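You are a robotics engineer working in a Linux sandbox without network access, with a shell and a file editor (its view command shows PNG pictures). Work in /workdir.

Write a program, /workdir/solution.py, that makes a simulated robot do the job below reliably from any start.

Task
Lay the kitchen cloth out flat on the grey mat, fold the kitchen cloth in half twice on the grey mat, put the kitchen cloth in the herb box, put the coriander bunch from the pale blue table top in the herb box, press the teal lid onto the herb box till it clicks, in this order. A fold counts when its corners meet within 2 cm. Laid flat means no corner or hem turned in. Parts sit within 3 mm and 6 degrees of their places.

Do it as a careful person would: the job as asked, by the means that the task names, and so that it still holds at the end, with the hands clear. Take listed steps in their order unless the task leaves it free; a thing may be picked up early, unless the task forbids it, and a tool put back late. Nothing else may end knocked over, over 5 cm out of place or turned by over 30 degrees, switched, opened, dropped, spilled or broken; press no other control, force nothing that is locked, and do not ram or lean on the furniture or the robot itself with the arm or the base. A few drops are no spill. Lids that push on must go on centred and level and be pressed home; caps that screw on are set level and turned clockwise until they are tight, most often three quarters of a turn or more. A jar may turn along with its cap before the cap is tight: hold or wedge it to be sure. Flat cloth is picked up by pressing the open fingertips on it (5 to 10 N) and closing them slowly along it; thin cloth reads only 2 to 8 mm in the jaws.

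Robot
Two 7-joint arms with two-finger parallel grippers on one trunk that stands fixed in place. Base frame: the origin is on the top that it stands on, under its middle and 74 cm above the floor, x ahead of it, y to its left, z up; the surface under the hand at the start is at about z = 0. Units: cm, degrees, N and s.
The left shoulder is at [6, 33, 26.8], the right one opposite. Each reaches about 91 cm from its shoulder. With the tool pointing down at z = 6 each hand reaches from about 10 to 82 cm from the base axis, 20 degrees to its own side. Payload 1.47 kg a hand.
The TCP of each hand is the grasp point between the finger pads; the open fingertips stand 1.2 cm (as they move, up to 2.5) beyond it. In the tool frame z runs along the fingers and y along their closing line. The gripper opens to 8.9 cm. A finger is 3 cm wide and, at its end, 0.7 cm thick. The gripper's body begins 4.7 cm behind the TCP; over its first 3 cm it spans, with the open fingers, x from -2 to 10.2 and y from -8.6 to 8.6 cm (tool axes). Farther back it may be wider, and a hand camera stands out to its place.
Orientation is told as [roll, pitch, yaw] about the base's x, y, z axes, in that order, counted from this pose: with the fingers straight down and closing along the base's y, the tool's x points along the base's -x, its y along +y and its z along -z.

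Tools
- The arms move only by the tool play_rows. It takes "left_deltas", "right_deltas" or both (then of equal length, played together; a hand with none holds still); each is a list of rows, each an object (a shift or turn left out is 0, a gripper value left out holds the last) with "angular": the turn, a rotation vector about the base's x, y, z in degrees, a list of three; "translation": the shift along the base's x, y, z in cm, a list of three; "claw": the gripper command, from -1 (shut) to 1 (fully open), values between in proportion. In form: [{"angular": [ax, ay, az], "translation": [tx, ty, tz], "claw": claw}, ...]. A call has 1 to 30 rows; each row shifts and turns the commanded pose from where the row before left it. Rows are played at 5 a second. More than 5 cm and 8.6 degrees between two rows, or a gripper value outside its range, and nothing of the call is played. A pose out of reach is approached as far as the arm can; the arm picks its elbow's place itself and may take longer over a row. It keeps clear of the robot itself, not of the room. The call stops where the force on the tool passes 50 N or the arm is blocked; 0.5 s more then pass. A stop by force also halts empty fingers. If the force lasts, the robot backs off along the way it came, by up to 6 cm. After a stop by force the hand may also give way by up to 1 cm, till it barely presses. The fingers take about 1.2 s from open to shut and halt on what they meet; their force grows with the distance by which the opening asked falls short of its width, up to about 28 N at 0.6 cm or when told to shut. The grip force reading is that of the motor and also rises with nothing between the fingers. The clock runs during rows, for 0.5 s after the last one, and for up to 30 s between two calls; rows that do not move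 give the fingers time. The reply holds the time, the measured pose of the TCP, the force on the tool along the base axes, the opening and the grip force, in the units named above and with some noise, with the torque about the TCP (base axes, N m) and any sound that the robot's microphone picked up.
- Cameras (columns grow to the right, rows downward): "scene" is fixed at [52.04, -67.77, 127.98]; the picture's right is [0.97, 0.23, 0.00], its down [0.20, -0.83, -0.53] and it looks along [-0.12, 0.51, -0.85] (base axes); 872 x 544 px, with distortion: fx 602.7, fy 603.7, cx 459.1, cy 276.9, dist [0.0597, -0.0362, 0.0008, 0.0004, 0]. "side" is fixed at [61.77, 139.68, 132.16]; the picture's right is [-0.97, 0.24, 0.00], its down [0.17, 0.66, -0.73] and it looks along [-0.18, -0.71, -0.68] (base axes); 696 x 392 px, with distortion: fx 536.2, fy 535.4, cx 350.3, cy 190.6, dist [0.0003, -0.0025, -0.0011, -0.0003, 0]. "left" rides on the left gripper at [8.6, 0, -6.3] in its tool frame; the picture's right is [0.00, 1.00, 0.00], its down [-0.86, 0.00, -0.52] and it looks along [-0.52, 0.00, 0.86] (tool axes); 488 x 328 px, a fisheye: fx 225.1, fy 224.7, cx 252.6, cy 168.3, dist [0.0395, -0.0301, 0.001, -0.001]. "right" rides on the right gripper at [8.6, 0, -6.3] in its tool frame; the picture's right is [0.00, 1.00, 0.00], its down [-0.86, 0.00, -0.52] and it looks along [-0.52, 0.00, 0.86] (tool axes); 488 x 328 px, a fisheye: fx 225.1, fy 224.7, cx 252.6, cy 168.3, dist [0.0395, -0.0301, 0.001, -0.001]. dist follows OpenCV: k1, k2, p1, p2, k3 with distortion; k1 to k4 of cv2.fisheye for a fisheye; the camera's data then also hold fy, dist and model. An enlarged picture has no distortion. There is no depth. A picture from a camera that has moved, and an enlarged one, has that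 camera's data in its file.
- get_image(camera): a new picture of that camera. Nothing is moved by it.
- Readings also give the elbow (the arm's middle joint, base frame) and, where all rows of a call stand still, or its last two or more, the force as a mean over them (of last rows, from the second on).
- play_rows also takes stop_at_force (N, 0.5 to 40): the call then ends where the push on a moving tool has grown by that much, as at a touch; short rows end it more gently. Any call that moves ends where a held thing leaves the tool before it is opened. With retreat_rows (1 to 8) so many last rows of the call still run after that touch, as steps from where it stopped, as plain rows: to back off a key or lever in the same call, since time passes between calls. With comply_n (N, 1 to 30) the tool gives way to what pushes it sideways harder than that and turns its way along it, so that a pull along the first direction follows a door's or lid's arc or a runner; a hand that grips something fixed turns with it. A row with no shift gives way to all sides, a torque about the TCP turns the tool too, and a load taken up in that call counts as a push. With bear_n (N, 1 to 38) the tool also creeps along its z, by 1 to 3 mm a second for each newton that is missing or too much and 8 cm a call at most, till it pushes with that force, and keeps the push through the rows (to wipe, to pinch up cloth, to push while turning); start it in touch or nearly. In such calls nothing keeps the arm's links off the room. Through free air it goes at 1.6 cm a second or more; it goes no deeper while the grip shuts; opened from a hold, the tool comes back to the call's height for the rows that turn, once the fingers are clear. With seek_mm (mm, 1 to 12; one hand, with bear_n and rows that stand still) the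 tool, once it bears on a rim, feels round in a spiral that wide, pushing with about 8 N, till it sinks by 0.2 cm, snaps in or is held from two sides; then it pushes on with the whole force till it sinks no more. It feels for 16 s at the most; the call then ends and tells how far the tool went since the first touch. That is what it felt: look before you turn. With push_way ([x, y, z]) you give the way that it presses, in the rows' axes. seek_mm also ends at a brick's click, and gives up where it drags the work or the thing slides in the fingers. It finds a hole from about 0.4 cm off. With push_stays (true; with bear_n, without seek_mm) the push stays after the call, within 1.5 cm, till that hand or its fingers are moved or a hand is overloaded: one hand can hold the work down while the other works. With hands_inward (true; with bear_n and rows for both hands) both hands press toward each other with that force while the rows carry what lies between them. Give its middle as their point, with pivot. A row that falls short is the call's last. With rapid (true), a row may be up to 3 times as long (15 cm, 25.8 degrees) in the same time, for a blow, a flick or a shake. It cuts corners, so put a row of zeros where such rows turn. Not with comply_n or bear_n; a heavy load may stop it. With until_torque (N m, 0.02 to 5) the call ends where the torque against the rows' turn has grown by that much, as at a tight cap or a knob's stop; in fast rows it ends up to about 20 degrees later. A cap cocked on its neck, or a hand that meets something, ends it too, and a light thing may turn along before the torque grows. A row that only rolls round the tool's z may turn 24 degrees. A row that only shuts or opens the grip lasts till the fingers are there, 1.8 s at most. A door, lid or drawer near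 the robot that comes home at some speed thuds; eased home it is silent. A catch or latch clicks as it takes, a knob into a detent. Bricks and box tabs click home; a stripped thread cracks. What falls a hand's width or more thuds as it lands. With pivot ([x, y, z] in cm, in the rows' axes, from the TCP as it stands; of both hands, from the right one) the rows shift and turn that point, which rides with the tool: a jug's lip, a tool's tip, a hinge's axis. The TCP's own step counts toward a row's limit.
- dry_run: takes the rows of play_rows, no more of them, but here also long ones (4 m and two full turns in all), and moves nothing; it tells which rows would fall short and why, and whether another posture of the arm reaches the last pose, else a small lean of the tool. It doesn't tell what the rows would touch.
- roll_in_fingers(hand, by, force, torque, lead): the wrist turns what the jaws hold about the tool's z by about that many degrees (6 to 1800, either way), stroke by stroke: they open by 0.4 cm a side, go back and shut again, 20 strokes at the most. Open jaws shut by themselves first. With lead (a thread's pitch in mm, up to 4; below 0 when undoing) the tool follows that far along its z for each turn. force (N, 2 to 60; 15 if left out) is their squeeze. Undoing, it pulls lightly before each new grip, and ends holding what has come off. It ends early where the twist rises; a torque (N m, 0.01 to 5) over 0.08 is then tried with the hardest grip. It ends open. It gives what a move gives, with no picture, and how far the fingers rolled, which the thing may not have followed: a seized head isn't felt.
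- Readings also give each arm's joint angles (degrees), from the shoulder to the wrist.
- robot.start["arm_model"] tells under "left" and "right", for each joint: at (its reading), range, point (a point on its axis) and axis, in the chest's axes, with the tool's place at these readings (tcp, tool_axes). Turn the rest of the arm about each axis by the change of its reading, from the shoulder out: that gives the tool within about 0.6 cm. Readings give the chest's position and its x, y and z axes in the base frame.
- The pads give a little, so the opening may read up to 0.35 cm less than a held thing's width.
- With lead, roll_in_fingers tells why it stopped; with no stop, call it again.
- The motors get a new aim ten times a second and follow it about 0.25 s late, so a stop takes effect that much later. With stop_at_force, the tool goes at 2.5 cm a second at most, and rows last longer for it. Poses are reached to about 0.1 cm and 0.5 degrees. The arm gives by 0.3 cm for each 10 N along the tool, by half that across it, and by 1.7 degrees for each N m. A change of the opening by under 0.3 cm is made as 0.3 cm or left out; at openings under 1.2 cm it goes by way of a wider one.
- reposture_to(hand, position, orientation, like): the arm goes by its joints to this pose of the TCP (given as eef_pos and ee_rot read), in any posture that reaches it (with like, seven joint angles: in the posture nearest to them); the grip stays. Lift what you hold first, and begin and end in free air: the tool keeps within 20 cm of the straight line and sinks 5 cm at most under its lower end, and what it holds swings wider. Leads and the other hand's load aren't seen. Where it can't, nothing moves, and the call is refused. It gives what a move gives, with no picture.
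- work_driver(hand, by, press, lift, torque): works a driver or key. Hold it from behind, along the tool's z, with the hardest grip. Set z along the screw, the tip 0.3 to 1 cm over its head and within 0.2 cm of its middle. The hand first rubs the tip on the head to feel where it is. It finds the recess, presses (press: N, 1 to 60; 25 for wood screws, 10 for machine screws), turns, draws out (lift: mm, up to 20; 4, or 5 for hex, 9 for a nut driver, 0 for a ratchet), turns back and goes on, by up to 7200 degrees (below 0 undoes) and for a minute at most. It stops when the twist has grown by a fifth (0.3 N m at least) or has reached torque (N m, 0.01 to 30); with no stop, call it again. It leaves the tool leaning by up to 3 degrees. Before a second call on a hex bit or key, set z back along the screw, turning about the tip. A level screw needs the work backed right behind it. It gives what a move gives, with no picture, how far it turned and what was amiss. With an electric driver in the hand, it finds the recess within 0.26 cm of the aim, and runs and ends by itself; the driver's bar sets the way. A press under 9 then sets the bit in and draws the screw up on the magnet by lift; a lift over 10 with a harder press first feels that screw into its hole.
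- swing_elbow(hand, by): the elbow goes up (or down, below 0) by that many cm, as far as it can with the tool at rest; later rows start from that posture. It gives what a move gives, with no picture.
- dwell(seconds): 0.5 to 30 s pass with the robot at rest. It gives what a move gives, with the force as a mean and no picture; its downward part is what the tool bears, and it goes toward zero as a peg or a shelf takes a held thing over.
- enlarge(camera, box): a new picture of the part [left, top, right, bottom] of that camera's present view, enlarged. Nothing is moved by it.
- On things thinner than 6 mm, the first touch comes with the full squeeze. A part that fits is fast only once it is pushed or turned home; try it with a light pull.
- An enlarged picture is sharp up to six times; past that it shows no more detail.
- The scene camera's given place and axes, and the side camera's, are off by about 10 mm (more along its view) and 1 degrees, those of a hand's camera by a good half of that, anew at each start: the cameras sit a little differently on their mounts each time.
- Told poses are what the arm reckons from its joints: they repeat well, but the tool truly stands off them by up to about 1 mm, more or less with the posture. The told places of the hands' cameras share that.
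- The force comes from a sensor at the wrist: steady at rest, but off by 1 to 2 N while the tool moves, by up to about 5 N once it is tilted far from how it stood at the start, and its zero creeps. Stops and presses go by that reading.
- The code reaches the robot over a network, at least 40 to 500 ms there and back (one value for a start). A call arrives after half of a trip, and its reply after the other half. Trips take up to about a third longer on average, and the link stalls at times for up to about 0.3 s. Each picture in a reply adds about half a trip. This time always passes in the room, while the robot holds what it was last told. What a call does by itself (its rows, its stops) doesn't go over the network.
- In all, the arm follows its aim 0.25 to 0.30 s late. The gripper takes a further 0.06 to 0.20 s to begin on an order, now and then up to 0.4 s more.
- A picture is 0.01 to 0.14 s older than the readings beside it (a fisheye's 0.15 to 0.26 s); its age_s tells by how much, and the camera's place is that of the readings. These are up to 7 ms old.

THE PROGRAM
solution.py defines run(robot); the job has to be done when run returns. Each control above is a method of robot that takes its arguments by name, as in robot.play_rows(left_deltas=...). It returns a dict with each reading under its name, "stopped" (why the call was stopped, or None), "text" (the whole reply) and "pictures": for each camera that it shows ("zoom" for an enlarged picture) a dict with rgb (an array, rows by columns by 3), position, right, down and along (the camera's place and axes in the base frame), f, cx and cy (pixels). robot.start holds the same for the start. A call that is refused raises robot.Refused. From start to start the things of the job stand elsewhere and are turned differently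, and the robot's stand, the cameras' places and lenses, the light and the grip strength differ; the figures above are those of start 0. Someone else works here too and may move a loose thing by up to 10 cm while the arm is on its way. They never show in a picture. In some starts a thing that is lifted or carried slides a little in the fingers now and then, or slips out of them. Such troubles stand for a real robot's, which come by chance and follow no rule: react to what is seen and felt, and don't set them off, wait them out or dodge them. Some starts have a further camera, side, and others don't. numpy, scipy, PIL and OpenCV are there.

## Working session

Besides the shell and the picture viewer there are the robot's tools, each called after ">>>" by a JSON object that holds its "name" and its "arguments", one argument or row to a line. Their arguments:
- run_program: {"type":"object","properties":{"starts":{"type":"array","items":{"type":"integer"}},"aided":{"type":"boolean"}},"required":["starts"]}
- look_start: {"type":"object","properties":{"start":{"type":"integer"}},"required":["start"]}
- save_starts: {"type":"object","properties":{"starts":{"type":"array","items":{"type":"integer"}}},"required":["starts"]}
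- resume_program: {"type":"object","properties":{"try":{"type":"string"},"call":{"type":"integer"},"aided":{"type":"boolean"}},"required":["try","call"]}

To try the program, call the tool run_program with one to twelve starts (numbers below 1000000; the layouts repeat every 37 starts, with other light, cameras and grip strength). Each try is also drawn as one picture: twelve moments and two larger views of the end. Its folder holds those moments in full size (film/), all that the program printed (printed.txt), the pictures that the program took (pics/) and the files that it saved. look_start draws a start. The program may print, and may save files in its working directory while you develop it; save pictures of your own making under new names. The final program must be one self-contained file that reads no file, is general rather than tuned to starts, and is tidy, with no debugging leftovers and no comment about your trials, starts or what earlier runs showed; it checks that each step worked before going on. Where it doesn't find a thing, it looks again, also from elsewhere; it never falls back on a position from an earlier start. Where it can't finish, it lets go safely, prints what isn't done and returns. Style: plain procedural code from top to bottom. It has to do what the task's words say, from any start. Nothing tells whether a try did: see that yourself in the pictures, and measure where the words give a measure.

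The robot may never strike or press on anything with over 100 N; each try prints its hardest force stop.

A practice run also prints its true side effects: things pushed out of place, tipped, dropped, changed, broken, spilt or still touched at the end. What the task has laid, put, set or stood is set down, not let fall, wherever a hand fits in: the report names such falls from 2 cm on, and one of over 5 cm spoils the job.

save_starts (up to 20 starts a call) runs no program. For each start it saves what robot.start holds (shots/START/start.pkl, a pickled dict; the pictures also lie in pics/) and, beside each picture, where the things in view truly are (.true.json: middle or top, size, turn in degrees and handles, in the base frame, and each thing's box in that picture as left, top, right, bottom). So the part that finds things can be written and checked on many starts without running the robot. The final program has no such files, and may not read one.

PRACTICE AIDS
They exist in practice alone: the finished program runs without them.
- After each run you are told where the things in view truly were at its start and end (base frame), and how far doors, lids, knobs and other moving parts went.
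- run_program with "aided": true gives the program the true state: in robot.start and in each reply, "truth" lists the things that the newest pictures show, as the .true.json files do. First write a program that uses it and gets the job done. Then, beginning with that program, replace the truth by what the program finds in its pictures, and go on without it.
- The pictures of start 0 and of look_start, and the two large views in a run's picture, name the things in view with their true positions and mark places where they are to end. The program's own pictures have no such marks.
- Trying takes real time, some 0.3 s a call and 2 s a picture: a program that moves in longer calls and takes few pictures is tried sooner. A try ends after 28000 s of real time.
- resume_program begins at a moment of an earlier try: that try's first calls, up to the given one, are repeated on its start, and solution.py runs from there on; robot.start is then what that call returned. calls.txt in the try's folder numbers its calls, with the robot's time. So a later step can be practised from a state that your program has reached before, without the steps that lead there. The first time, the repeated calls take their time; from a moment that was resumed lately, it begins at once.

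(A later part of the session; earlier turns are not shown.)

```bash
cd /workdir/dev; cat cloth.py
```

```text
import itertools
from core import *

CLOTH_SIZE = (32.5, 25.5)
DIAGONAL = 41.4
CHECK = 4.0
PINCH = 6.5
INWARD = {"left": -1.0, "right": 1.0}
FACING = {"left": -270.0, "right": -90.0}


def tidied(mask, radius):
    disc = cv2.getStructuringElement(cv2.MORPH_ELLIPSE, (2 * int(radius) + 1,) * 2)
    return cv2.morphologyEx(cv2.morphologyEx(mask.astype(np.uint8), cv2.MORPH_CLOSE, disc), cv2.MORPH_OPEN, disc) > 0


def cloth_mask(view):
    rgb = cv2.GaussianBlur(view["rgb"], (0, 0), 0.08 / view["step"] + 0.3)
    light, warm, red = tones(rgb)
    plain = view["seen"] & (warm < 0.35) & (light > 4)
    warm, red = warm - np.percentile(warm[plain], 75), red - np.percentile(red[plain], 75)
    checks = (red > 0.62) & view["seen"] & (light > 3.4)
    near = ndimage.distance_transform_edt(~checks) * view["step"] < 3.6
    mask = (warm > 0.33) & (red > 0.08) & near & view["seen"]
    labels, count = ndimage.label(tidied(mask, 0.3 / view["step"]))
    if not count:
        return None
    index = np.arange(1, count + 1)
    mix = np.minimum(ndimage.sum(checks, labels, index), ndimage.sum(red < 0.5, labels, index))
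    if mix.max() * view["step"] ** 2 < 8:
        return None
    return ndimage.binary_fill_holes(labels == index[mix.argmax()])


def outline_of(view, mask):
    """The mask's outline as world points 0.1 cm apart, counter-clockwise."""
    contours, _ = cv2.findContours(mask.astype(np.uint8), cv2.RETR_EXTERNAL, cv2.CHAIN_APPROX_NONE)
    pixels = max(contours, key=len)[:, 0]
    points = ndimage.gaussian_filter1d(view["xy"][pixels[:, 1], pixels[:, 0]], 1.5, axis=0, mode="wrap")
    if cv2.contourArea(points.astype(np.float32), oriented=True) < 0:
        points = points[::-1]
    run = np.r_[0, np.cumsum(np.linalg.norm(np.diff(points, axis=0), axis=1))]
    return np.stack([np.interp(np.arange(0, run[-1], 0.1), run, column) for column in points.T], axis=1)


def cross(a, b):
    return a[..., 0] * b[..., 1] - a[..., 1] * b[..., 0]


def find_tips(view, mask, outline):
    """The outline's convex tips; 'clean' tells how much each looks like one bare corner of the cloth."""
    ahead, behind = np.roll(outline, -25, axis=0) - outline, np.roll(outline, 25, axis=0) - outline
    opening = np.degrees(np.arctan2(cross(ahead, behind), np.sum(ahead * behind, axis=1))) % 360
    peaks = np.flatnonzero((opening < 145) & (opening == ndimage.minimum_filter1d(opening, 35, mode="wrap")))
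    red = ndimage.gaussian_filter(tones(view["rgb"])[2], 0.2 / view["step"])
    slope = np.gradient(red, axis=0) + 1j * np.gradient(red, axis=1)
    inside = ndimage.distance_transform_edt(mask) * view["step"] > 0.55
    tips = []
    for peak in peaks:
        sides, rough = [], 0.0
        for way in (1, -1):
            points = outline[(peak + way * np.arange(6, 42)) % len(outline)]
            _, spread, axes = np.linalg.svd(points - points.mean(axis=0), full_matrices=False)
            sides.append(axes[0] * np.sign(axes[0] @ (points[-1] - points[0])))
            rough = max(rough, spread[1] / 6)
        angle = (heading(sides[1]) - heading(sides[0])) % 360
        inward = towards(heading(sides[0]) + angle / 2)
        patch = slope[inside & (np.linalg.norm(view["xy"] - outline[peak], axis=-1) < 6)]
        grain = np.sum(patch ** 4 / (np.abs(patch) ** 2 + 1e-12)) / (np.sum(np.abs(patch) ** 2) + 1e-9)
        aligned = -np.real(grain * np.exp(-4j * np.radians(heading(inward))))
        clean = np.clip(aligned / 0.6, 0, 1) * np.exp(-((angle - 87) / 28) ** 2 - (rough / 0.25) ** 2)
        tips.append({"at": outline[peak], "inward": inward, "sides": sides, "angle": angle, "clean": clean,
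                     "aligned": aligned, "rough": rough})
    return tips


def check_runs_on(view, tip, size=12.0):
    """How well the check pattern at a tip carries on into the cloth, as it does where no other layer covers it."""
    red = ndimage.gaussian_filter(tones(view["rgb"])[2], 0.15 / view["step"])
    ticks = np.arange(0.6, 0.6 + size, 0.25)
    blocks = round(size / CHECK)
    best = -1.0
    for first, second, scale in itertools.product(range(-12, 13, 3), range(-12, 13, 3), (0.95, 1.0, 1.05)):
        axes = np.array([towards(heading(tip["inward"]) + angle) for angle in (first - 45, second + 45)])
        points = tip["at"] + scale * np.stack(np.meshgrid(ticks, ticks, indexing="ij"), axis=-1) @ axes
        patch = ndimage.map_coordinates(red, np.moveaxis(points - view["xy"][0, 0], -1, 0) / view["step"], order=1)
        wave = np.exp(2j * np.pi * ticks / CHECK)
        waves = np.array([(patch * along).reshape(blocks, -1, blocks, len(ticks) // blocks).mean(axis=(1, 3))
                          for along in (wave[:, None], wave[None])])
        waves = waves / np.maximum(np.abs(waves), 0.06)
        best = max(best, np.real(waves * np.conj(waves[:, :1, :1])).min(axis=0).mean())
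    return best


def read_cloth(view):
    mask = cloth_mask(view)
    if mask is None:
        return None
    outline = outline_of(view, mask)
    centre, size, angle = cv2.minAreaRect(outline.astype(np.float32))
    if size[0] < size[1]:
        size, angle = size[::-1], angle + 90
    whole = not np.any(ndimage.binary_dilation(mask, iterations=3) & ~ndimage.binary_erosion(view["seen"]))
    return {"view": view, "mask": mask, "outline": outline, "tips": find_tips(view, mask, outline), "whole": whole,
            "area": mask.sum() * view["step"] ** 2, "centre": np.array(centre), "size": np.array(size), "angle": angle}


def fit_sides(outline, centre, angle, size):
    """The four straight sides that follow most of an outline, and how far the outline stays from each corner."""
    def misfit(values, stiffness):
        corners = values.reshape(4, 2)
        sides = np.roll(corners, -1, axis=0) - corners
        ways = sides / np.linalg.norm(sides, axis=1, keepdims=True)
        outside = cross(outline[::4, None] - corners, ways).max(axis=1)
        return np.r_[softened(outside, 0.25), stiffness * (sides[0] + sides[2]), 0.1 * stiffness * sides[0] @ ways[1]]

    corners = centre + (np.array([[1, 1], [-1, 1], [-1, -1], [1, -1]]) * size / 2) @ frame_of(angle)
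    for stiffness in (3.0, 0.2):
        corners = optimize.least_squares(misfit, corners.ravel(), args=(stiffness,)).x.reshape(4, 2)
    long, short = corners[[0, 3]].mean(axis=0) - corners[1:3].mean(axis=0), corners[:2].mean(axis=0) - corners[2:].mean(axis=0)
    return {"centre": corners.mean(axis=0), "angle": heading(long), "size": np.linalg.norm([long, short], axis=1),
            "corners": corners, "diagonals": np.linalg.norm(corners[:2] - corners[2:], axis=1),
            "gaps": np.linalg.norm(outline[None] - corners[:, None], axis=2).min(axis=1)}


def cloth_places(pictures):
    """Where wide pictures show the cloth."""
    shapes = [read_cloth(top_view(corrected(picture), now["mat"]["centre"] + [0, 12], 42, 1.0, 0.25)) for picture in pictures]
    return [shape["centre"] for shape in shapes if shape and shape["area"] > 60]


def see_cloth(guess, half=26.0, z=0.6):
    """The cloth's shape as seen from above; the search widens if it is not where it was expected."""
    middle = now["mat"]["centre"]
    elsewhere = [middle + [-8, 32], middle, middle + [8, 30], middle + [-6, -12]]
    for _ in range(7):
        picture = corrected(look("left", guess, half, z))
        shape = read_cloth(top_view(picture, guess, half, z, 0.12))
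        if shape and shape["whole"]:
            return dict(shape, box=fit_sides(shape["outline"], shape["centre"], shape["angle"], shape["size"]))
        places = cloth_places([shoot("left")]) or [elsewhere[0]]
        guess, half, elsewhere = places[0], 27.0, elsewhere[1:] + elsewhere[:1]
    raise Trouble("the cloth is not to be seen")


def ground_at(xy):
    mat = now["mat"]
    return MAT_Z * np.all(np.abs((xy - mat["centre"]) @ frame_of(mat["angle"]).T) < mat["size"] / 2)


def finger_reach(width):
    """How far the fingertips stand beyond the grasp point."""
    return 2.5 - 1.3 * (width / FULL_WIDTH) ** 1.5


def grip_pose(hand, xy, yaw, width, period=180.0, lean=(0, 0)):
    """The pose in which the fingertips, opened this wide, just meet the cloth at this place."""
    pose = aim(hand, xy, 3.0, yaw, lean, period)
    axes = axes_of(pose)
    height = ground_at(xy) + 0.2 + np.abs(axes[2, :2]) @ [1.5, width / 2 + 0.7]
    pose[:3] = np.r_[xy, height] - finger_reach(width) * axes[:, 2]
    return pose


def come_down(poses, width):
    travel({hand: raised(pose, pose[2] + 3.5) for hand, pose in poses.items()}, height=10, width=width)
    move({hand: [pose] for hand, pose in poses.items()}, speed=8)


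def pinch(grips, width, ways=None, shut=0.0):
    """Press the open fingertips on the cloth and close them along it; given a way, the finger on that side stays put."""
    shifts = {hand: ways[hand] * width / 2 if ways else np.zeros(2) for hand in grips}
    come_down({hand: grip - np.r_[shifts[hand], 0, 0, 0, 0] for hand, grip in grips.items()}, width)
    play({hand: [STILL] * 2 for hand in grips}, bear_n=10)
    play({hand: [{"claw": claw_for(step), "translation": [*shift / 6, 0.001]} for step in np.linspace(width, shut, 7)[1:]] + [STILL]
          for hand, shift in shifts.items()}, bear_n=10)
    need_hold(grips)


def spread(ways, widths, pull=0.0):
    """With the shut fingertips pressed on the cloth, draw one out the given way; the other follows by the pull only."""
    steps = {hand: np.linspace(0, widths[hand], 10) for hand in ways}
    play({hand: [STILL] * 2 for hand in ways}, bear_n=8)
    play({hand: [{"claw": claw_for(after), "translation": [*(((after - before) / 2 + pull / 9) * way),
                                                            finger_reach(after) - finger_reach(before)]}
                 for before, after in zip(steps[hand], steps[hand][1:])] + [STILL] for hand, way in ways.items()}, bear_n=10)


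def holds(hand):
    return 0.015 < width_of(hand) < 3.5


def need_hold(hands):
    if not all(holds(hand) for hand in hands):
        raise Trouble("the cloth is not in the fingers")


def let_go(hands, width=4.4):
    if width:
        set_jaws(hands, width)
    move({hand: [backed(pose_of(hand), 8)] for hand in hands})


def put_cloth_down():
    """Bring whatever the hands still hold of the cloth down on to the mat, and let go of it."""
    holders = [hand for hand in HANDS if holds(hand)]
    for hand in HANDS:
        if hand not in holders:
            let_go([hand], FULL_WIDTH)
            travel({hand: park_pose(hand)})
    middle = now["mat"]["centre"]
    if any(pose_of(hand)[2] > 6 for hand in holders):
        gap = max(hand_gap(), 26) if len(holders) == 2 else 0
        yaws = {hand: pose_of(hand)[3] for hand in HANDS}
        steps = [pair_poses(middle + [shift, 0], gap, 0, z, yaws) for shift, z in ((-6, 24), (6, 5))]
        move({hand: [step[hand] for step in steps] for hand in holders}, speed=15)
    if holders:
        let_go(holders)


def pair_poses(middle, gap, turn, z, yaws, lean=(0, 0)):
    """Poses of both hands, a gap apart on a line turned so far from the y axis."""
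    half = gap / 2 * towards(90 + turn)
    return {"left": aim("left", middle + half, z, yaws["left"] + turn, lean),
            "right": aim("right", middle - half, z, yaws["right"] + turn, lean)}


def through(steps):
    return {hand: [step[hand] for step in steps] for hand in HANDS}


def pick_up(shape):
    """Pinch the cloth near a tip of its outline with the left hand, and lift it."""
    def grip_at(tip):
        return grip_pose("left", tip["at"] + 3 * tip["inward"], heading(tip["inward"]), 5.0)

    def cost(tip):
        return strain("left", grip_at(tip)) - tip["clean"] - np.linalg.norm(tip["at"] - shape["centre"]) / 12

    grip = grip_at(min(shape["tips"], key=cost))
    pinch({"left": grip}, 5.0)
    top = hang_pose("left")
    move({"left": [aim("left", grip, 18, grip[3]), aim("left", (2 * grip[:2] + top[:2]) / 3, 42, grip[3])]})


def hang_place():
    return np.array([35.0, np.clip(now["mat"]["centre"][1], 6, 30)])


def hang_pose(hand, shift=0.0, z=57.0, twist=0.0):
    pose = aim(hand, hang_place() + [7, -6 * INWARD[hand]], 57, FACING[hand] - INWARD[hand] * twist, (0, 40 * INWARD[hand]))
    return pose + [shift - 7, 0, z - 57, 0, 0, 0]


def side_pose(hand, point, back):
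    """The hand held level with its camera on top, pointing at a point from this far back."""
    way = 105 * INWARD[hand]
    return backed(np.r_[point, way - 180, 88 * towards(way)], back)


def hanging_tips(views, index):
    """The downward tips of the hanging cloth in one view; the other views show what lies behind it."""
    logs = [np.log(cv2.GaussianBlur(view["rgb"], (0, 0), 1.0) + 8) for view in views]
    warm = [log[..., 0] - log[..., 2] for log in logs]
    change = np.min([np.abs(logs[index] - log).max(axis=-1) for log in logs if log is not logs[index]], axis=0)
    view = views[index]
    plain = np.median(np.min(warm, axis=0)[view["seen"]])
    mask = (warm[index] - np.min(warm, axis=0) > 0.22) | (change > 0.15) & (warm[index] > plain + 0.6)
    labels, count = ndimage.label(tidied(mask & view["seen"], 0.15 / view["step"]))
    if not count:
        return []
    mask = ndimage.binary_fill_holes(labels == 1 + np.bincount(labels.ravel())[1:].argmax())
    if mask.sum() * view["step"] ** 2 < 10:
        return []
    hidden = view["xy"][~view["seen"]]
    tips = [tip for tip in find_tips(view, mask, outline_of(view, mask))
            if tip["inward"][1] > 0.2 and np.all(np.linalg.norm(hidden - tip["at"], axis=1) > 0.5)]
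    return sorted(tips, key=lambda tip: tip["at"][1])[:4]


def meeting_point(starts, ends):
    """The point nearest to several rays, and its greatest distance from them."""
    across = np.array([np.eye(3) - np.outer(unit(end - start), unit(end - start)) for start, end in zip(starts, ends)])
    point = np.linalg.solve(across.sum(axis=0), np.einsum("nij,nj->i", across, starts))
    return point, np.linalg.norm(np.einsum("nij,nj->ni", across, point - starts), axis=1).max()


def lowest_tip(pictures, shifts, origin, axes):
    """The lowest tip of the cloth, from pictures with the cloth shifted along x, and the way from it into the cloth."""
    views = [plane_view(picture, [0, 30], 26, 0.12, origin, axes) for picture in pictures]
    offsets = np.outer(shifts, [1.0, 0, 0])
    found = []
    for tips in itertools.product(*(hanging_tips(views, index) for index in range(len(views)))):
        point, miss = meeting_point(pictures[0]["position"] - offsets,
                                    origin + np.array([tip["at"] for tip in tips]) @ axes - offsets)
        if miss < 1.0 and np.linalg.norm((point - origin)[:2]) < 15 and point[2] > 5:
            found.append((point[2] + 6 * miss, point, unit(sum(tip["inward"] for tip in tips)) @ axes))
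    return min(found, key=lambda entry: entry[0])[1:] if found else None


def watch_pose(hand):
    return side_pose(hand, np.r_[hang_place(), 28], 21)


def find_lowest(taker, height, twist):
    """Show the hanging cloth to the other hand's camera, in other ways if need be, till its lowest tip is found."""
    holder, watch = other(taker), watch_pose(taker)
    move({taker: [watch], holder: [hang_pose(holder, -7, height, twist)]}, speed=20, widths={taker: FULL_WIDTH})
    if now["reading"][taker + "_elbow"][2] < 48:
        now["reading"] = now["robot"].swing_elbow(hand=taker, by=30)
    for drop, turn, shifts in ((0, twist, (-7, 0, 7)), (0, (twist + 60) % 70 - 25, (7, 0, -7)), (9, twist, (-7, 0, 7))):
        pictures = []
        for shift in shifts:
            if pictures or drop or turn != twist:
                move({holder: [hang_pose(holder, shift, height - drop, turn)]}, speed=7)
            rest(2.0 if pictures else 3.5)
            pictures.append(corrected(shoot(taker)))
        found = lowest_tip(pictures, shifts, np.r_[hang_place(), 0], np.array([axes_of(watch)[:, 1], [0, 0, 1]]))
        if found:
            return found[0] - hang_pose(holder, 0, height - drop)[:3], found[1], turn
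    raise Trouble("no tip of the hanging cloth is to be seen")


def take_lowest(taker, depth, height, twist):
    """Let the cloth hang from the other hand and take its lowest tip this deep; tells how long it hung."""
    holder = other(taker)
    drop, inward, twist = find_lowest(taker, height, twist)
    top = hang_pose(holder, np.clip(2 - drop[0], -7, 7), min(57, 23 - drop[2]), twist)
    point = top[:3] + drop + depth * inward
    move({holder: [top], taker: [side_pose(taker, point, 14)]}, speed=7)
    rest(1.5)
    move({taker: [side_pose(taker, point, 1)]}, speed=10)
    set_jaws([taker], 0)
    return np.linalg.norm(drop)


def hand_gap():
    return np.linalg.norm(pose_of("left")[:3] - pose_of("right")[:3])


def swing_round(stations, gap):
    """Take both hands through pairs of poses while they keep this gap, so that the cloth between them stays slack."""
    steps, before = [], {hand: pose_of(hand) for hand in HANDS}
    for after in stations:
        for share in np.linspace(0, 1, 7)[1:]:
            step = {hand: before[hand] + share * (after[hand] - before[hand]) for hand in HANDS}
            line = step["left"][:3] - step["right"][:3]
            for hand in HANDS:
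                step[hand][:3] -= INWARD[hand] * (gap * unit(line) - line) / 2
            steps.append(step)
        before = after
    move(through(steps), speed=15)


def hand_over(taker):
    """Swing the hand that took the lowest tip up beside the other one, which then lets the cloth fall straight."""
    holder, gap = other(taker), max(hand_gap() - 3, 21)
    level = {hand: aim(hand, hang_place() - [0, INWARD[hand] * gap / 2], 42, FACING[hand], (0, 40 * INWARD[hand]))
             for hand in HANDS}
    top = hang_pose(taker, -3, 56)
    beside = aim(holder, top[:2] - [0, INWARD[holder] * 0.9 * gap], 56 - 0.43 * gap, FACING[holder], (0, 35 * INWARD[holder]))
    swing_round([level, {taker: top, holder: beside}], gap)
    set_jaws([holder], FULL_WIDTH)
    move({holder: [backed(pose_of(holder), 8)]})


def stretch(middle, gap, z, yaws):
    """Draw the hands apart in small steps until the cloth between them is taut; gives the gap that just spans it."""
    def pull():
        return (force_on("right")[1] - force_on("left")[1]) / 2

    slack = pull()
    for _ in range(10):
        gap += 0.9
        move(through([pair_poses(middle, gap, 0, z, yaws)]), speed=4)
        need_hold(HANDS)
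        if pull() - slack > 0.7:
            return gap - 0.2 - (pull() - slack) / 3
    return gap


def hold_diagonal(holder, passes):
    """Pass the cloth from hand to hand by its lowest tip until the hands hold opposite corners."""
    depth, misses = 1.8, 0
    while misses < 3 and passes < 5:
        taker = other(holder)
        length = take_lowest(taker, depth, 57 if passes else 50, (0, 40, -20)[misses])
        need_hold([holder])
        if not holds(taker) or passes and width_of(taker) > 0.6 and not misses:
            depth, misses = 0.9 if holds(taker) else 2.3, misses + 1
            let_go([taker], FULL_WIDTH)
        elif passes and length > 32.5:
            return
        else:
            hand_over(taker)
            holder, passes, depth, misses = taker, passes + 1, 1.8, 0
    raise Trouble("the cloth does not come to hang from one corner")


def lay_triangle(free):
    """Trail the cloth, held by its diagonal, on to the mat; one hand lets go and finds the tip of the upper half."""
    middle, gap = now["mat"]["centre"] + [0, 2], hand_gap()
    swing_round([pair_poses(middle - [8, 0], gap - 3, 0, 29, FACING)], gap - 3)
    slope = ((-15, 27), (-9, 22), (2, 10), (8, 5.5), (13, 5))
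    move(through([pair_poses(middle + [x, 0], gap + 3.3, 0, z, FACING) for x, z in slope]), speed=15)
    let_go([free])
    travel({free: view_pose(free, middle - [0, 9 * INWARD[free]], 36, -180 + 60 * INWARD[free])}, width=FULL_WIDTH)
    view = top_view(corrected(shoot(free, middle + [2, 0], 17)), middle + [2, 0], 19, 0.7, 0.12)
    shape = read_cloth(view)
    tips = [dict(tip, upper=check_runs_on(view, tip)) for tip in (shape["tips"] if shape else [])
            if tip["inward"][0] > 0.5 and abs(tip["at"][1] - middle[1]) < 14 and 50 < tip["angle"] < 130]
    tips.sort(key=lambda tip: -tip["upper"])
    if tips and tips[0]["upper"] > min(0.85, tips[1]["upper"] + 0.4 if tips[1:] else 1):
        return tips[0]
    return None


def corner_grips(hand, place, way):
    """The two poses, half a turn apart, for a pinch that ends at this place and closes along this way."""
    return [grip_pose(hand, place, heading(way) + turn, PINCH, 360) for turn in (90, -90)]


def plan_lay(grips, ways, way):
    """How to hang the cloth from a long edge and trail it over the mat, this way along x; hands with ways are yet to pinch."""
    middle, line = now["mat"]["centre"] + [2, 0], grips["left"][:2] - grips["right"][:2]
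    centre, turn = grips["right"][:2] + line / 2, wrap(heading(line) - 90)
    gap = min(np.linalg.norm(line) - 0.5, CLOTH_SIZE[0] - 8)
    start, end = middle + [-0.5 - 20.5 * way, 0], middle + [8.5 * way, 0]
    yaws = {hand: grips[hand][3] - turn * (hand in ways) for hand in HANDS}
    lift = [{hand: aim(hand, centre + share * (start - centre) - INWARD[hand] * gap / 2 * towards(90 + turn * (1 - share)),
                       z, yaws[hand] + (1 - share) * (grips[hand][3] - yaws[hand]), (1 - share) * grips[hand][4:])
             for hand in HANDS} for share, z in ((0.05, 10), (0.3, 18), (0.5, 23), (0.75, 26), (1, 27))]
    paths = through([grips, *lift, pair_poses(end, gap, 0, 3, yaws)])
    cost = abs(turn) / 150 + sum(strain(hand, path[0]) + 0.5 * strain(hand, path[-1]) for hand, path in paths.items())
    jump = max(np.abs(np.diff(path, axis=0)[:, 3]).max() for path in paths.values())
    if jump > 120 or clearance(*paths.values()) < 0:
        cost = np.inf
    return {"grips": {hand: grips[hand] for hand in ways}, "ways": ways, "lift": lift, "yaws": yaws, "start": start,
            "end": end, "gap": gap, "cost": cost, "turn": turn}


def lay_cloth(plan):
    """Pinch up, hang and trail the cloth; the fingers open along the pinched corners, which smooths them out again."""
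    start, end, yaws = plan["start"], plan["end"], plan["yaws"]
    way = unit(end - start)
    pinch(plan["grips"], PINCH, plan["ways"])
    move(through(plan["lift"]), speed=15)
    gap = stretch(start, plan["gap"], 27, yaws)
    slope = ((start + 5 * way, 22), (end - 7 * way, 7.5))
    steps = [pair_poses(place, gap, 0, z, yaws) for place, z in slope]
    outward = {hand: -inward @ frame_of(-plan["turn"]) for hand, inward in plan["ways"].items()}
    places = {hand: end - [0, INWARD[hand] * gap / 2] + (hand not in outward) * 2 * way for hand in HANDS}
    steps.append({hand: aim(hand, places[hand], 5.2, yaws[hand]) for hand in HANDS})
    steps.append({hand: grip_pose(hand, places[hand] - 2 * outward.get(hand, np.zeros(2)), yaws[hand], 0, 360) for hand in HANDS})
    move(through(steps), speed=15)
    spread(outward, dict.fromkeys(outward, PINCH + 1), 1.5)
    let_go(HANDS, PINCH + 1)


def open_out(shape):
    """Get the corners of a long edge of the heap into the hands, by way of its diagonal, and lay it out from them."""
    pick_up(shape)
    holder, passes, free = "left", 0, "left"
    for _ in range(5):
        hold_diagonal(holder, passes)
        tip = lay_triangle(free)
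        holder, passes, held = other(free), int(tip is not None), pose_of(other(free))
        if tip and (tip["at"][1] - now["mat"]["centre"][1] - 2) * INWARD[free] < 0:
            short, long = (towards(heading(tip["inward"]) + turn * INWARD[free]) for turn in (-45, 45))
            way = unit(short + 0.15 * long)
            plan = min((plan_lay({holder: held, free: grip}, {free: way}, -1)
                        for grip in corner_grips(free, tip["at"] + 0.3 * short + 1.3 * long + PINCH * way, way)),
                       key=lambda plan: plan["cost"])
            if plan["cost"] < 8:
                return lay_cloth(plan)
        move({holder: [raised(held, 22), aim(holder, (held[:2] + 2 * hang_place()) / 3, 46, held[3])], free: [park_pose(free)]})
        free = holder if tip else free
    raise Trouble("no corner of the cloth comes to lie bare")


def implied_tips(shape):
    """Tips at the corners that the sides of a nearly open cloth point to, which stand in for corners that are turned in."""
    box = shape["box"]
    if shape["area"] < 0.75 * np.prod(CLOTH_SIZE):
        return []
    outline = np.vstack([np.linspace(a, b, int(10 * np.linalg.norm(b - a)), endpoint=False)
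                         for a, b in zip(box["corners"], np.roll(box["corners"], -1, axis=0))])
    tips = find_tips(shape["view"], shape["mask"], outline)
    gaps = [np.linalg.norm(shape["outline"] - tip["at"], axis=1).min() for tip in tips]
    return [dict(tip, clean=0.6 * tip["clean"] * np.exp(-(gap / 3) ** 2)) for tip, gap in zip(tips, gaps)]


def best_edge(shape):
    """The best plan to lay the cloth anew, with the same face up, from the bare corners of a long edge; None if there is none."""
    best, most = None, 0.0
    for tips, way in itertools.product(itertools.permutations(shape["tips"] + implied_tips(shape), 2), (-1, 1)):
        line = tips[0]["at"] - tips[1]["at"]
        clean = min(0.4, *(tip["clean"] for tip in tips))
        slant = max(abs(wrap(heading(tip["inward"]) - heading(line) - way * angle)) for tip, angle in zip(tips, (135, 45)))
        if abs(np.linalg.norm(line) - CLOTH_SIZE[0] + 1) > 2.5 or slant > 25 or clean < 0.08:
            continue
        ways = {hand: tip["inward"] for hand, tip in zip(HANDS, tips)}
        for grips in itertools.product(*(corner_grips(hand, tip["at"] + 7.8 * ways[hand], ways[hand])
                                         for hand, tip in zip(HANDS, tips))):
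            plan = plan_lay(dict(zip(HANDS, grips)), ways, way)
            merit = clean / (1 + plan["cost"] / 2)
            if plan["cost"] < 6 and merit > most:
                best, most = plan, merit
    return best


def lies_open(shape, slack):
    """Whether the cloth lies spread out on the mat, with its long side along y and its size right within the slack."""
    box, mat = shape["box"], now["mat"]
    inside = np.abs((box["corners"] - mat["centre"]) @ frame_of(mat["angle"]).T) < mat["size"] / 2 + 0.7
    return (np.all(np.abs(box["size"] - CLOTH_SIZE) < slack + 0.2) and shape["area"] > np.prod(np.subtract(CLOTH_SIZE, slack))
            and inside.all() and abs(wrap(box["angle"] - 90, 180)) < 15)


def pull_corners(box, first):
    """Smooth two opposite corners outward, and draw the diagonal between them out to its length."""
    frame, grips, ways, widths = frame_of(box["angle"]), {}, {}, {}
    for hand, index in zip(HANDS, sorted((first, first + 2), key=lambda index: -box["corners"][index, 1])):
        corner = box["corners"][index]
        way = ways[hand] = unit(np.sign((corner - box["centre"]) @ frame.T) @ frame)
        widths[hand] = 6.0 if box["gaps"][index] > 0.45 else 0.0
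        lean = aim(hand, corner - (5 - widths[hand] / 2) * way, 3, heading(way) - 90)[4:]
        grips[hand] = grip_pose(hand, corner - 6 * way, heading(way) - 90, 0, lean=lean)
    come_down(grips, 0)
    spread(ways, widths, np.clip(DIAGONAL + 0.2 - box["diagonals"][first], 0, 3.5) / 2)
    let_go(HANDS, None)


def flatten(guess):
    """Work the cloth out until it lies flat and square on the mat; gives its shape."""
    lays = pulls = 0
    for _ in range(24):
        shape = see_cloth(guess)
        box, guess = shape["box"], now["mat"]["centre"]
        faults = DIAGONAL - box["diagonals"] + np.maximum(box["gaps"][:2], box["gaps"][2:])
        if lies_open(shape, 0.5) and box["gaps"].max() < 1.0 and np.ptp(box["diagonals"]) < 1.0 + 0.4 * pulls:
            return shape
        try:
            if lies_open(shape, 2.5) and box["gaps"].max() < (3.0, 2.0, 1.0, 1.0, 0)[pulls]:
                pulls += 1
                pull_corners(box, faults.argmax())
                continue
            plan = best_edge(shape) if lays < 6 else None
            lays, pulls = lays + 1 if plan else 0, 0
            lay_cloth(plan) if plan else open_out(shape)
        except Trouble:
            put_cloth_down()
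    raise Trouble("the cloth does not come to lie flat")
```

```bash
cd /workdir/dev; cat folds.py things.py batch.py drive.py dbg.py
```

```text
from cloth import *


def tip_pose(hand, xy, z, yaw, lean=0.0, roll=0.0):
    """The shut fingertips at this place; the hand leans along its closing line and rolls about it."""
    pose = aim(hand, xy, z + 2.5, *yaw_and_lean(Rotation.from_euler("ZXY", [yaw, lean, roll], degrees=True)))
    pose[:3] = np.r_[xy, z] - finger_reach(0) * axes_of(pose)[:, 2]
    return pose


def fold_lengthwise(box):
    """Pinch up both ends of the long middle line and trail the two hanging halves down on to the mat, one on the other."""
    turn, gap, hang = wrap(box["angle"] - 90, 180), box["size"][0] - 3.2, box["size"][1] / 2 - 2.2
    start = now["mat"]["centre"] * [0, 1] + [17, 0]

    def both(middle, z, turn=0.0, lean=0.0):
        return {hand: tip_pose(hand, middle - INWARD[hand] * (gap - 0.3) / 2 * towards(90 + turn), z, FACING[hand] + turn,
                               -INWARD[hand] * lean) for hand in HANDS}

    pinch({hand: grip_pose(hand, box["centre"] - INWARD[hand] * gap / 2 * towards(90 + turn), FACING[hand] + turn, 4.4, 360)
           for hand in HANDS}, 4.4)
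    move(through([both(box["centre"], hang + 5, turn), both(start, hang + 4, 0, 30)]), speed=12)
    rest(1)
    need_hold(HANDS)
    slope = ((1, hang + 1.3, 30), (19, hang - 1.5, 25), (25, 4, 25), (28, 1.3, 35))
    move(through([both(start + [run, 0], z, 0, lean) for run, z, lean in slope]), speed=14)
    let_go(HANDS, 1.5)


def fold_across(box):
    """Pinch up both layers at the middle of the fold and brush the hanging halves along the mat before laying them down."""
    turn = wrap(box["angle"] - 90, 180)
    place = box["centre"] + (box["size"][1] / 2 - 2.2) * towards(turn)
    start = np.minimum(now["mat"]["centre"] + [10, -16], [43.5, np.inf])
    pinch({"left": grip_pose("left", place, turn - 180, FULL_WIDTH, 360)}, FULL_WIDTH)
    move({"left": [tip_pose("left", place, 20, turn - 180, 0, 25), tip_pose("left", start, 19, -180, 30, 25)]}, speed=10)
    rest(1)
    need_hold(["left"])
    slope = ((1, 16.6, 30), (22, 13.4, 30), (28.5, 4.5, 35), (32, 1.8, 50))
    move({"left": [tip_pose("left", start + [0, run], z, -180, lean, 25) for run, z, lean in slope]}, speed=14)
    let_go(["left"], 2.0)
from folds import *

BOX_SIZE = (22.6, 17.6)
BOX_Z = 7.0
LID_SIZE = (23.0, 18.0)


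def stow_cloth(piece, box):
    """Gather the folded cloth from its last fold and set it down in the box with its corners trailing."""
    inward = -towards(90 + wrap(piece["angle"] - 90, 180))
    place = piece["centre"] + (FULL_WIDTH - 0.6 - piece["size"][0] / 2) * inward
    plans = []
    for hand, turn, flip in itertools.product(HANDS, (90, -90), (0, 180)):
        way = towards(box["angle"] + flip)
        grip = grip_pose(hand, place, heading(inward) + turn, FULL_WIDTH, 360)
        path = [tip_pose(hand, box["centre"] - run * way, z, heading(way) + turn) for run, z in ((-7, 18), (-7, 9), (-2, 5), (0, 2))]
        plans.append((strain(hand, grip) + strain(hand, path[-1]) + abs(grip[3] - path[0][3]) / 400, hand, grip, path, way))
    _, hand, grip, path, way = min(plans, key=lambda plan: plan[0])
    travel({other(hand): park_pose(other(hand))})
    pinch({hand: grip}, FULL_WIDTH, {hand: inward})
    move({hand: [raised(grip, 20), path[0]]}, speed=14)
    rest(1)
    need_hold([hand])
    move({hand: path[1:]}, speed=8)
    move({hand: [path[-1] - [*(2.5 * way), 1.2, 0, 0, 0]]}, speed=3, widths={hand: 5.5})
    let_go([hand], None)
import sys; sys.path.insert(0,'/workdir/dev')
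from drive import *
def T(name):
    t=truth(name); return t and {'centre':np.array(t['centre'][:2]),'angle':t['yaw'],'z':t['centre'][2],'tilt':t.get('tilt')}
def seek(name,hand,guess,half,z):
    tag(name.split()[-1]); look(hand,guess,half,z); t=T(name); return t
def said(): return ' | '.join(l for l in now['reading']['text'].split('\n') if not l.startswith(('time_s','left_','right_','chest')))[:260]
def cloth_run():
    P=core.survey(); m=now['mat']['centre']; g=(cloth_places(P) or [m+[-8,32]])[0]
    sh=cloth.flatten(g); note('FLAT@%d'%now['robot'].n,r1(sh['box']['diagonals']),diag()); LOG['cap']=now['robot'].n+50
    folds.fold_lengthwise(sh['box']); tag('strip'); sh=cloth.see_cloth(m); note('STRIP@%d'%now['robot'].n,pairs(),r1(sh['box']['size']))
    folds.fold_across(sh['box']); tag('quarter'); sh=cloth.see_cloth(m+[3,8],16); note('Q@%d'%now['robot'].n,spr(),r1(oc()-oc().mean(0)),r1(sh['box']['size']),tr()['top_z'])
    b=seek('herb box','right',m+[10,-34],24,5)
    things.stow_cloth(sh['box'],b); b2=seek('herb box','right',b['centre'],17,5); note('BOX',spr(),r1(oc()-oc().mean(0)),tr()['top_z'],r1(b2['centre']-b['centre']))
def things_run():
    allt=list(now['robot'].truth); core.survey(); m=now['mat']['centre']
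    k=seek('coriander bunch','right',m+[-19,-32],22,2)
    if k is None: k=seek('coriander bunch','left',m+[-19,-32],22,2)
    shoot('right')
    b=seek('herb box','right',m+[10,-34],24,5); b=seek('herb box','right',b['centre'],17,7)
    g=grip_pose('right',k['centre'],k['angle'],7.5); note('lean',r1(g[4:]))
    travel({'right':backed(g,9)},width=7.5); tag('near'); shoot('right'); move({'right':[g]},speed=10); note('off',r1(pose_of('right')-g),r1(force_on('right')))
    set_jaws(['right'],0); note('w',width_of('right')); move({'right':[backed(g,8)]},speed=10)
    p=aim('right',b['centre'],12,b['angle'],period=180); travel({'right':p},height=16); tag('held'); shoot('right'); t=T('coriander bunch'); note('w',width_of('right'),t and (r1(t['centre']-p[:2]),t['z'],t['tilt']))
    move({'right':[raised(p,6)]},speed=10); move({'right':[raised(p,2.6)]},stop_at_force=3); note('z',pose_of('right')[2]); let_go(['right'],width_of('right')+2.5)
    l=seek('herb box lid','left',m+[18,36],24,2); l=seek('herb box lid','left',l['centre'],17,2)
    g=aim('left',l['centre'],7,l['angle'],period=180); travel({'left':g},width=5); tag('near'); shoot('left'); move({'left':[raised(g,2)]},stop_at_force=3); z=pose_of('left')[2]; note('plate',z)
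    move({'left':[raised(g,z+1.0)]}); set_jaws(['left'],0); note('w',width_of('left'))
    p=min((aim('left',m+[0,-3],z+1.7,y) for y in range(-330,-60,15)),key=lambda p:abs(p[3]-g[3])/200+strain('left',p)+abs(wrap(p[3]-b['angle'],180))/300)
    travel({'left':p},height=9); move({'left':[raised(p,z)]},stop_at_force=3); let_go(['left'],5)
    l=seek('herb box lid','right',m+[0,-3],17,2); b=seek('herb box','right',b['centre'],17,7)
    g=min((aim('right',l['centre'],z+1.3,l['angle']+f) for f in(0,180)),key=lambda p:strain('right',p)); travel({'right':g},width=5); set_jaws(['right'],0); note('w',width_of('right'))
    p=min((aim('right',b['centre'],z+9.5,b['angle']+f) for f in(0,180)),key=lambda p:strain('right',p)+abs(p[3]-g[3])/400)
    travel({'right':p},height=z+11); tag('held'); shoot('right'); t=T('herb box lid'); note('lid',t and (r1(t['centre']-b['centre']),wrap(t['angle']-b['angle'],180),t['z'],t['tilt']),r1(pose_of('right')[:3]-p[:3]))
    move({'right':[raised(p,z+5)]},stop_at_force=3); note('touch',pose_of('right')[2],said())
    for n in (12,24,36):
        play({'right':[STILL]*8},bear_n=n); note(n,pose_of('right')[2],said())
        if 'click' in now['reading']['text']: break
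    let_go(['right'],5); t=seek('herb box lid','right',b['centre'],17,7); b=T('herb box'); note('end',r1(t['centre']-b['centre']),t['z'],t['tilt'])
def run(robot):
    robot=begin(robot); install(); LOG['cap']=190
    try: things_run() if start_no()>=37 else cloth_run()
    except Cap: note('CAP')
    except Exception as e: note('EXC',repr(e)[:90]); log(traceback.format_exc())
    finish()
from dbg import *
import cloth,folds,things,traceback,sys
from things import *
S={'n':0,'shape':None,'line':[],'T':None}
def note(*a): t=' '.join(str(x) for x in a); S['line'].append(t); log('NOTE',t)
def tr(): return truth('kitchen cloth') if now['robot'].truth else None
def oc(): return np.array(tr()['own_corners'])
def save(extra=()):
    sh=S['shape']; T=S['T']
    im=draw(sh,extra,'%d.%d %s'%(start_no(),S['n'],T['lies_open'] if T else ''),T['own_corners'] if T else None)
    cv2.imwrite('shape%02d.png'%S['n'],cv2.resize(im,(520,520)))
def seen(r,*a,**k):
    S['n']+=1; S['shape']=r; S['T']=T=tr(); save(); b=r['box']
    log('SEEN',S['n'],'area %.0f'%r['area'],r1(b['size']),'gaps',r1(b['gaps']),'diag',r1(b['diagonals']),r1(b['centre']),'%.1f'%b['angle'],T and (T['lies_open'],T['top_z'],T['own_corners']))
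    note('[%s]'%(T['lies_open'] if T else '%.0f'%(r['area']/8.05)))
def tipped(r,pictures,shifts,origin,axes):
    if r is None: note('notip')
    elif tr():
        c=oc()-[shifts[-1],0,0]; d=np.linalg.norm(c-r[0],axis=1); i=d.argmin()
        note('t%d e%.0f'%(i,d[i])); log(r1(r[0]),r1(r[1]),c.tolist())
def taken(r,taker,*a): note('%s%.0f/%.2f'%(taker[0],r,width_of(taker)))
def install():
    hook(cloth,'put_cloth_down',None,lambda:note('TROUBLE(%s)'%str(sys.exc_info()[1])[:60])); hook(cloth,'pull_corners',None,lambda b,f:note('pull%d %.1f/%.1f g%.1f'%(f,*b['diagonals'],b['gaps'].max())))
    hook(cloth,'lay_cloth',None,lambda p:note('lay%s%+d c%.1f'%(''.join(h[0] for h in p['grips']),np.sign(p['end'][0]-p['start'][0]),p['cost'])))
    hook(core,'survey',lambda r:pickle.dump({'err':now['camera_error'],'mat':now['mat']},open('/workdir/dev/cal/%d.pkl'%start_no(),'wb')))
    hook(folds,'need_hold',lambda r,h:log('HANG',r1(oc()-np.mean([pose_of(k)[:3] for k in h],0)),[width_of(k) for k in h]) if tr() else None); hook(cloth,'see_cloth',seen); hook(cloth,'lowest_tip',tipped); hook(cloth,'take_lowest',taken,lambda t,*a:tag('hang'+t[0]))
    hook(cloth,'stretch',lambda r,*a:note('gap%.1f'%r)); hook(cloth,'pinch',lambda r,g,*a:note('p',*[width_of(h) for h in g]))
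    hook(cloth,'lay_triangle',lambda r,g:note('apex'+g[0],'none' if r is None else 'u%.2f y%.0f'%(r['upper'],r['at'][1]-now['mat']['centre'][1]-2)),lambda g:tag('tri'))
def finish():
    print(' '.join(S['line']),'t',now['reading']['time_s'],'calls',now['robot'].n)
def variant():
    import fcntl
    with open('/tmp/variant.txt','a+') as f:
        fcntl.flock(f,fcntl.LOCK_EX); f.seek(0); n=len(f.read()); f.write('x')
    return n
def resume(robot):
    robot=begin(robot); install(); rest(.5)
    import json
    t=pickle.load(open('/workdir/dev/mats.pkl','rb'))[start_no()%37]
    now['mat']={'centre':np.array(t),'angle':90,'size':np.array([39,35.])}
    f='/workdir/dev/cal/%d.pkl'%start_no()
    if os.path.exists(f): c=pickle.load(open(f,'rb')); now['mat']=c['mat']; now['camera_error']=c['err']
    return now['mat']['centre']

def diag(): c=oc()[:,:2]; return r1([np.linalg.norm(c[0]-c[2]),np.linalg.norm(c[1]-c[3])])
def peek(t,centre=None,half=22,cam='scene',z=10):
    tag(t); R=now['robot']; c=now['mat']['centre'] if centre is None else centre
    if cam not in S: S[cam]=R.start.get('pictures',{}).get(cam) or R.r.get_image(camera=cam)['pictures'][cam]
    p=S[cam]; u=project(p,[c[0],c[1],z]); d=half*p['f']/np.linalg.norm(p['position']-np.r_[c[:2],z]); h,w=p['rgb'].shape[:2]
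    R.enlarge(camera=cam,box=[int(max(u[0]-d,0)),int(max(u[1]-d,0)),int(min(u[0]+d,w)),int(min(u[1]+d,h))])
def spr():
    c=oc(); return 'spread %.1f %.1f'%(max(np.linalg.norm(a-b) for a in c for b in c),max(np.linalg.norm((a-b)[:2]) for a in c for b in c))
def pairs():
    c=oc(); return [r1(c[i]-c[j]) for i,j in min((((0,1),(3,2)),((0,3),(1,2))),key=lambda q:sum(np.linalg.norm(c[i]-c[j]) for i,j in q))]
import time,pickle,os,numpy as np,cv2,core
from core import *
LOG={}
def log(*a):
    with open('log.txt','a') as f: print(*a,file=f)
def r1(v): return np.round(np.array(v,float),1).tolist()
class Cap(BaseException): pass
class Proxy:
    def __init__(s,robot):
        s.r=robot; s.start=robot.start; s.Refused=robot.Refused; s.n=0; s.last=robot.start; s.truth=robot.start.get('truth'); s.pics=[]; s.tag=''; s.t0=time.time()
    def __getattr__(s,name):
        def f(**k):
            if s.n>=LOG.get('cap',1e9): raise Cap()
            t=time.time(); r=getattr(s.r,name)(**k); s.n+=1
            if r.get('truth'): s.truth=r['truth']
            msg=f'{s.n} {name} w{time.time()-s.t0:.0f}'
            if 'time_s' in r:
                s.last=r; msg+=f" t{r['time_s']} "+' '.join(f'{a}={b}' for a,b in k.items() if not a.endswith('deltas') and a not in('position','orientation','like'))
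                for h in HANDS:
                    if h+'_deltas' in k or k.get('hand')==h:
                        msg+=f"\n     {h[0]} n{len(k.get(h+'_deltas',[]))} {r1(r[h+'_eef_pos'])} {np.round(r[h+'_ee_rot']).astype(int).tolist()} F{r1(r[h+'_wrist_force'])} w{r[h+'_width']} q{np.round(r[h+'_joint angles']).astype(int).tolist()} e{r[h+'_elbow'][2]}"
                extra=[l for l in r['text'].split('\n') if not l.startswith(('time_s','left_','right_','chest','left joints','right joints'))]
                if r['stopped']: msg+='\n     STOP '+r['stopped'][:150]
                if extra: msg+='\n     '+' | '.join(extra)[:300]
                c=truth('kitchen cloth',r.get('truth') or [])
                if c: msg+=f"\n     cloth {c['own_corners']} {c['lies_open']} top{c['top_z']}"
            for cam,p in r.get('pictures',{}).items():
                q=dict(p); q['rgb']=cv2.imencode('.png',p['rgb'])[1]
                s.pics.append(dict(n=s.n,tag=s.tag,camera=k.get('camera'),pic=q,truth=r.get('truth'),err=dict(now['camera_error']),reading={a:b for a,b in s.last.items() if a not in('pictures','text','truth')}))
                pickle.dump(s.pics,open('pics.pkl','wb')); msg+=' '+k.get('camera','')+' '+s.tag
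            log(msg); return r
        return f
def truth(name,lst=None,key='centre'):
    for t in (now['robot'].truth if lst is None else lst):
        if t['name']==name and key in t: return t
def begin(robot):
    now["lenses"]={h:(robot.start.get("pictures",{}).get(h) or robot.get_image(camera=h)["pictures"][h]) for h in HANDS}; now["camera_error"]={h:np.zeros(6) for h in HANDS}
    p=Proxy(robot); now.update(robot=p,reading=robot.start,model=robot.start.get('arm_model') or pickle.load(open('/workdir/shots/0/start.pkl','rb'))['arm_model']); return p
def start_no(): return int(os.getcwd().split('start')[-1].split('_')[0])
def tag(t): now['robot'].tag=t; log('==',t)
def load(d):
    L=pickle.load(open(d+'/pics.pkl','rb'))
    for e in L: e['pic']['rgb']=cv2.imdecode(e['pic']['rgb'],1)
    return L
def draw(shape,extra=(),name=None,corners=None,scale=1.0):
    v=shape['view']; im=np.ascontiguousarray(np.clip(v['rgb'],0,255).astype(np.uint8)[:,:,::-1]); im[~v['seen']]//=2
    k=scale*0.1/v['step']*0+scale*v['step']/0.1; im=cv2.resize(im,None,fx=k,fy=k); o=v['xy'][0,0]
    def px(p): q=((np.array(p[:2])-o)/v['step']+.5)*k; return int(q[1]),int(q[0])
    cv2.polylines(im,[np.array([px(p) for p in shape['outline'][::3]])],True,(0,255,0),1)
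    for t in shape['tips']:
        cv2.line(im,px(t['at']),px(t['at']+1.5*t['inward']),(0,0,0),2)
        cv2.putText(im,'%d/%d'%(t['clean']*100,t['angle']),px(t["at"]-2*t["inward"]-[-.5,3]),0,.62,(255,255,255),2,cv2.LINE_AA)
    for p in extra: cv2.drawMarker(im,px(p),(255,0,255),cv2.MARKER_CROSS,24,3)
    for p in corners if corners is not None else []: cv2.circle(im,px(p),7,(255,0,0),3)
    cv2.putText(im,'%s A%d %.1fx%.1f'%(name,shape['area'],*shape['size']),(3,24),0,0.8,(0,255,255),2,cv2.LINE_AA)
    return im
def sheet(ims,cols,out='/tmp/m.png',H=None):
    if H: ims=[cv2.resize(im,(int(im.shape[1]*H/im.shape[0]),H),interpolation=cv2.INTER_AREA) for im in ims]
    rows=[np.hstack(ims[i:i+cols]) for i in range(0,len(ims),cols)]
    W=max(r.shape[1] for r in rows)
    cv2.imwrite(out,np.vstack([np.pad(r,((0,0),(0,W-r.shape[1]),(0,0))) for r in rows]))

def hook(mod,name,after=None,before=None):
    f=getattr(mod,name)
    def g(*a,**k):
        if before: before(*a,**k)
        r=f(*a,**k)
        if after: after(r,*a,**k)
        return r
    import sys
    for m in list(sys.modules.values()):
        if getattr(m,'__file__',None) and '/workdir/' in m.__file__ and getattr(m,name,None) is f: setattr(m,name,g)
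```

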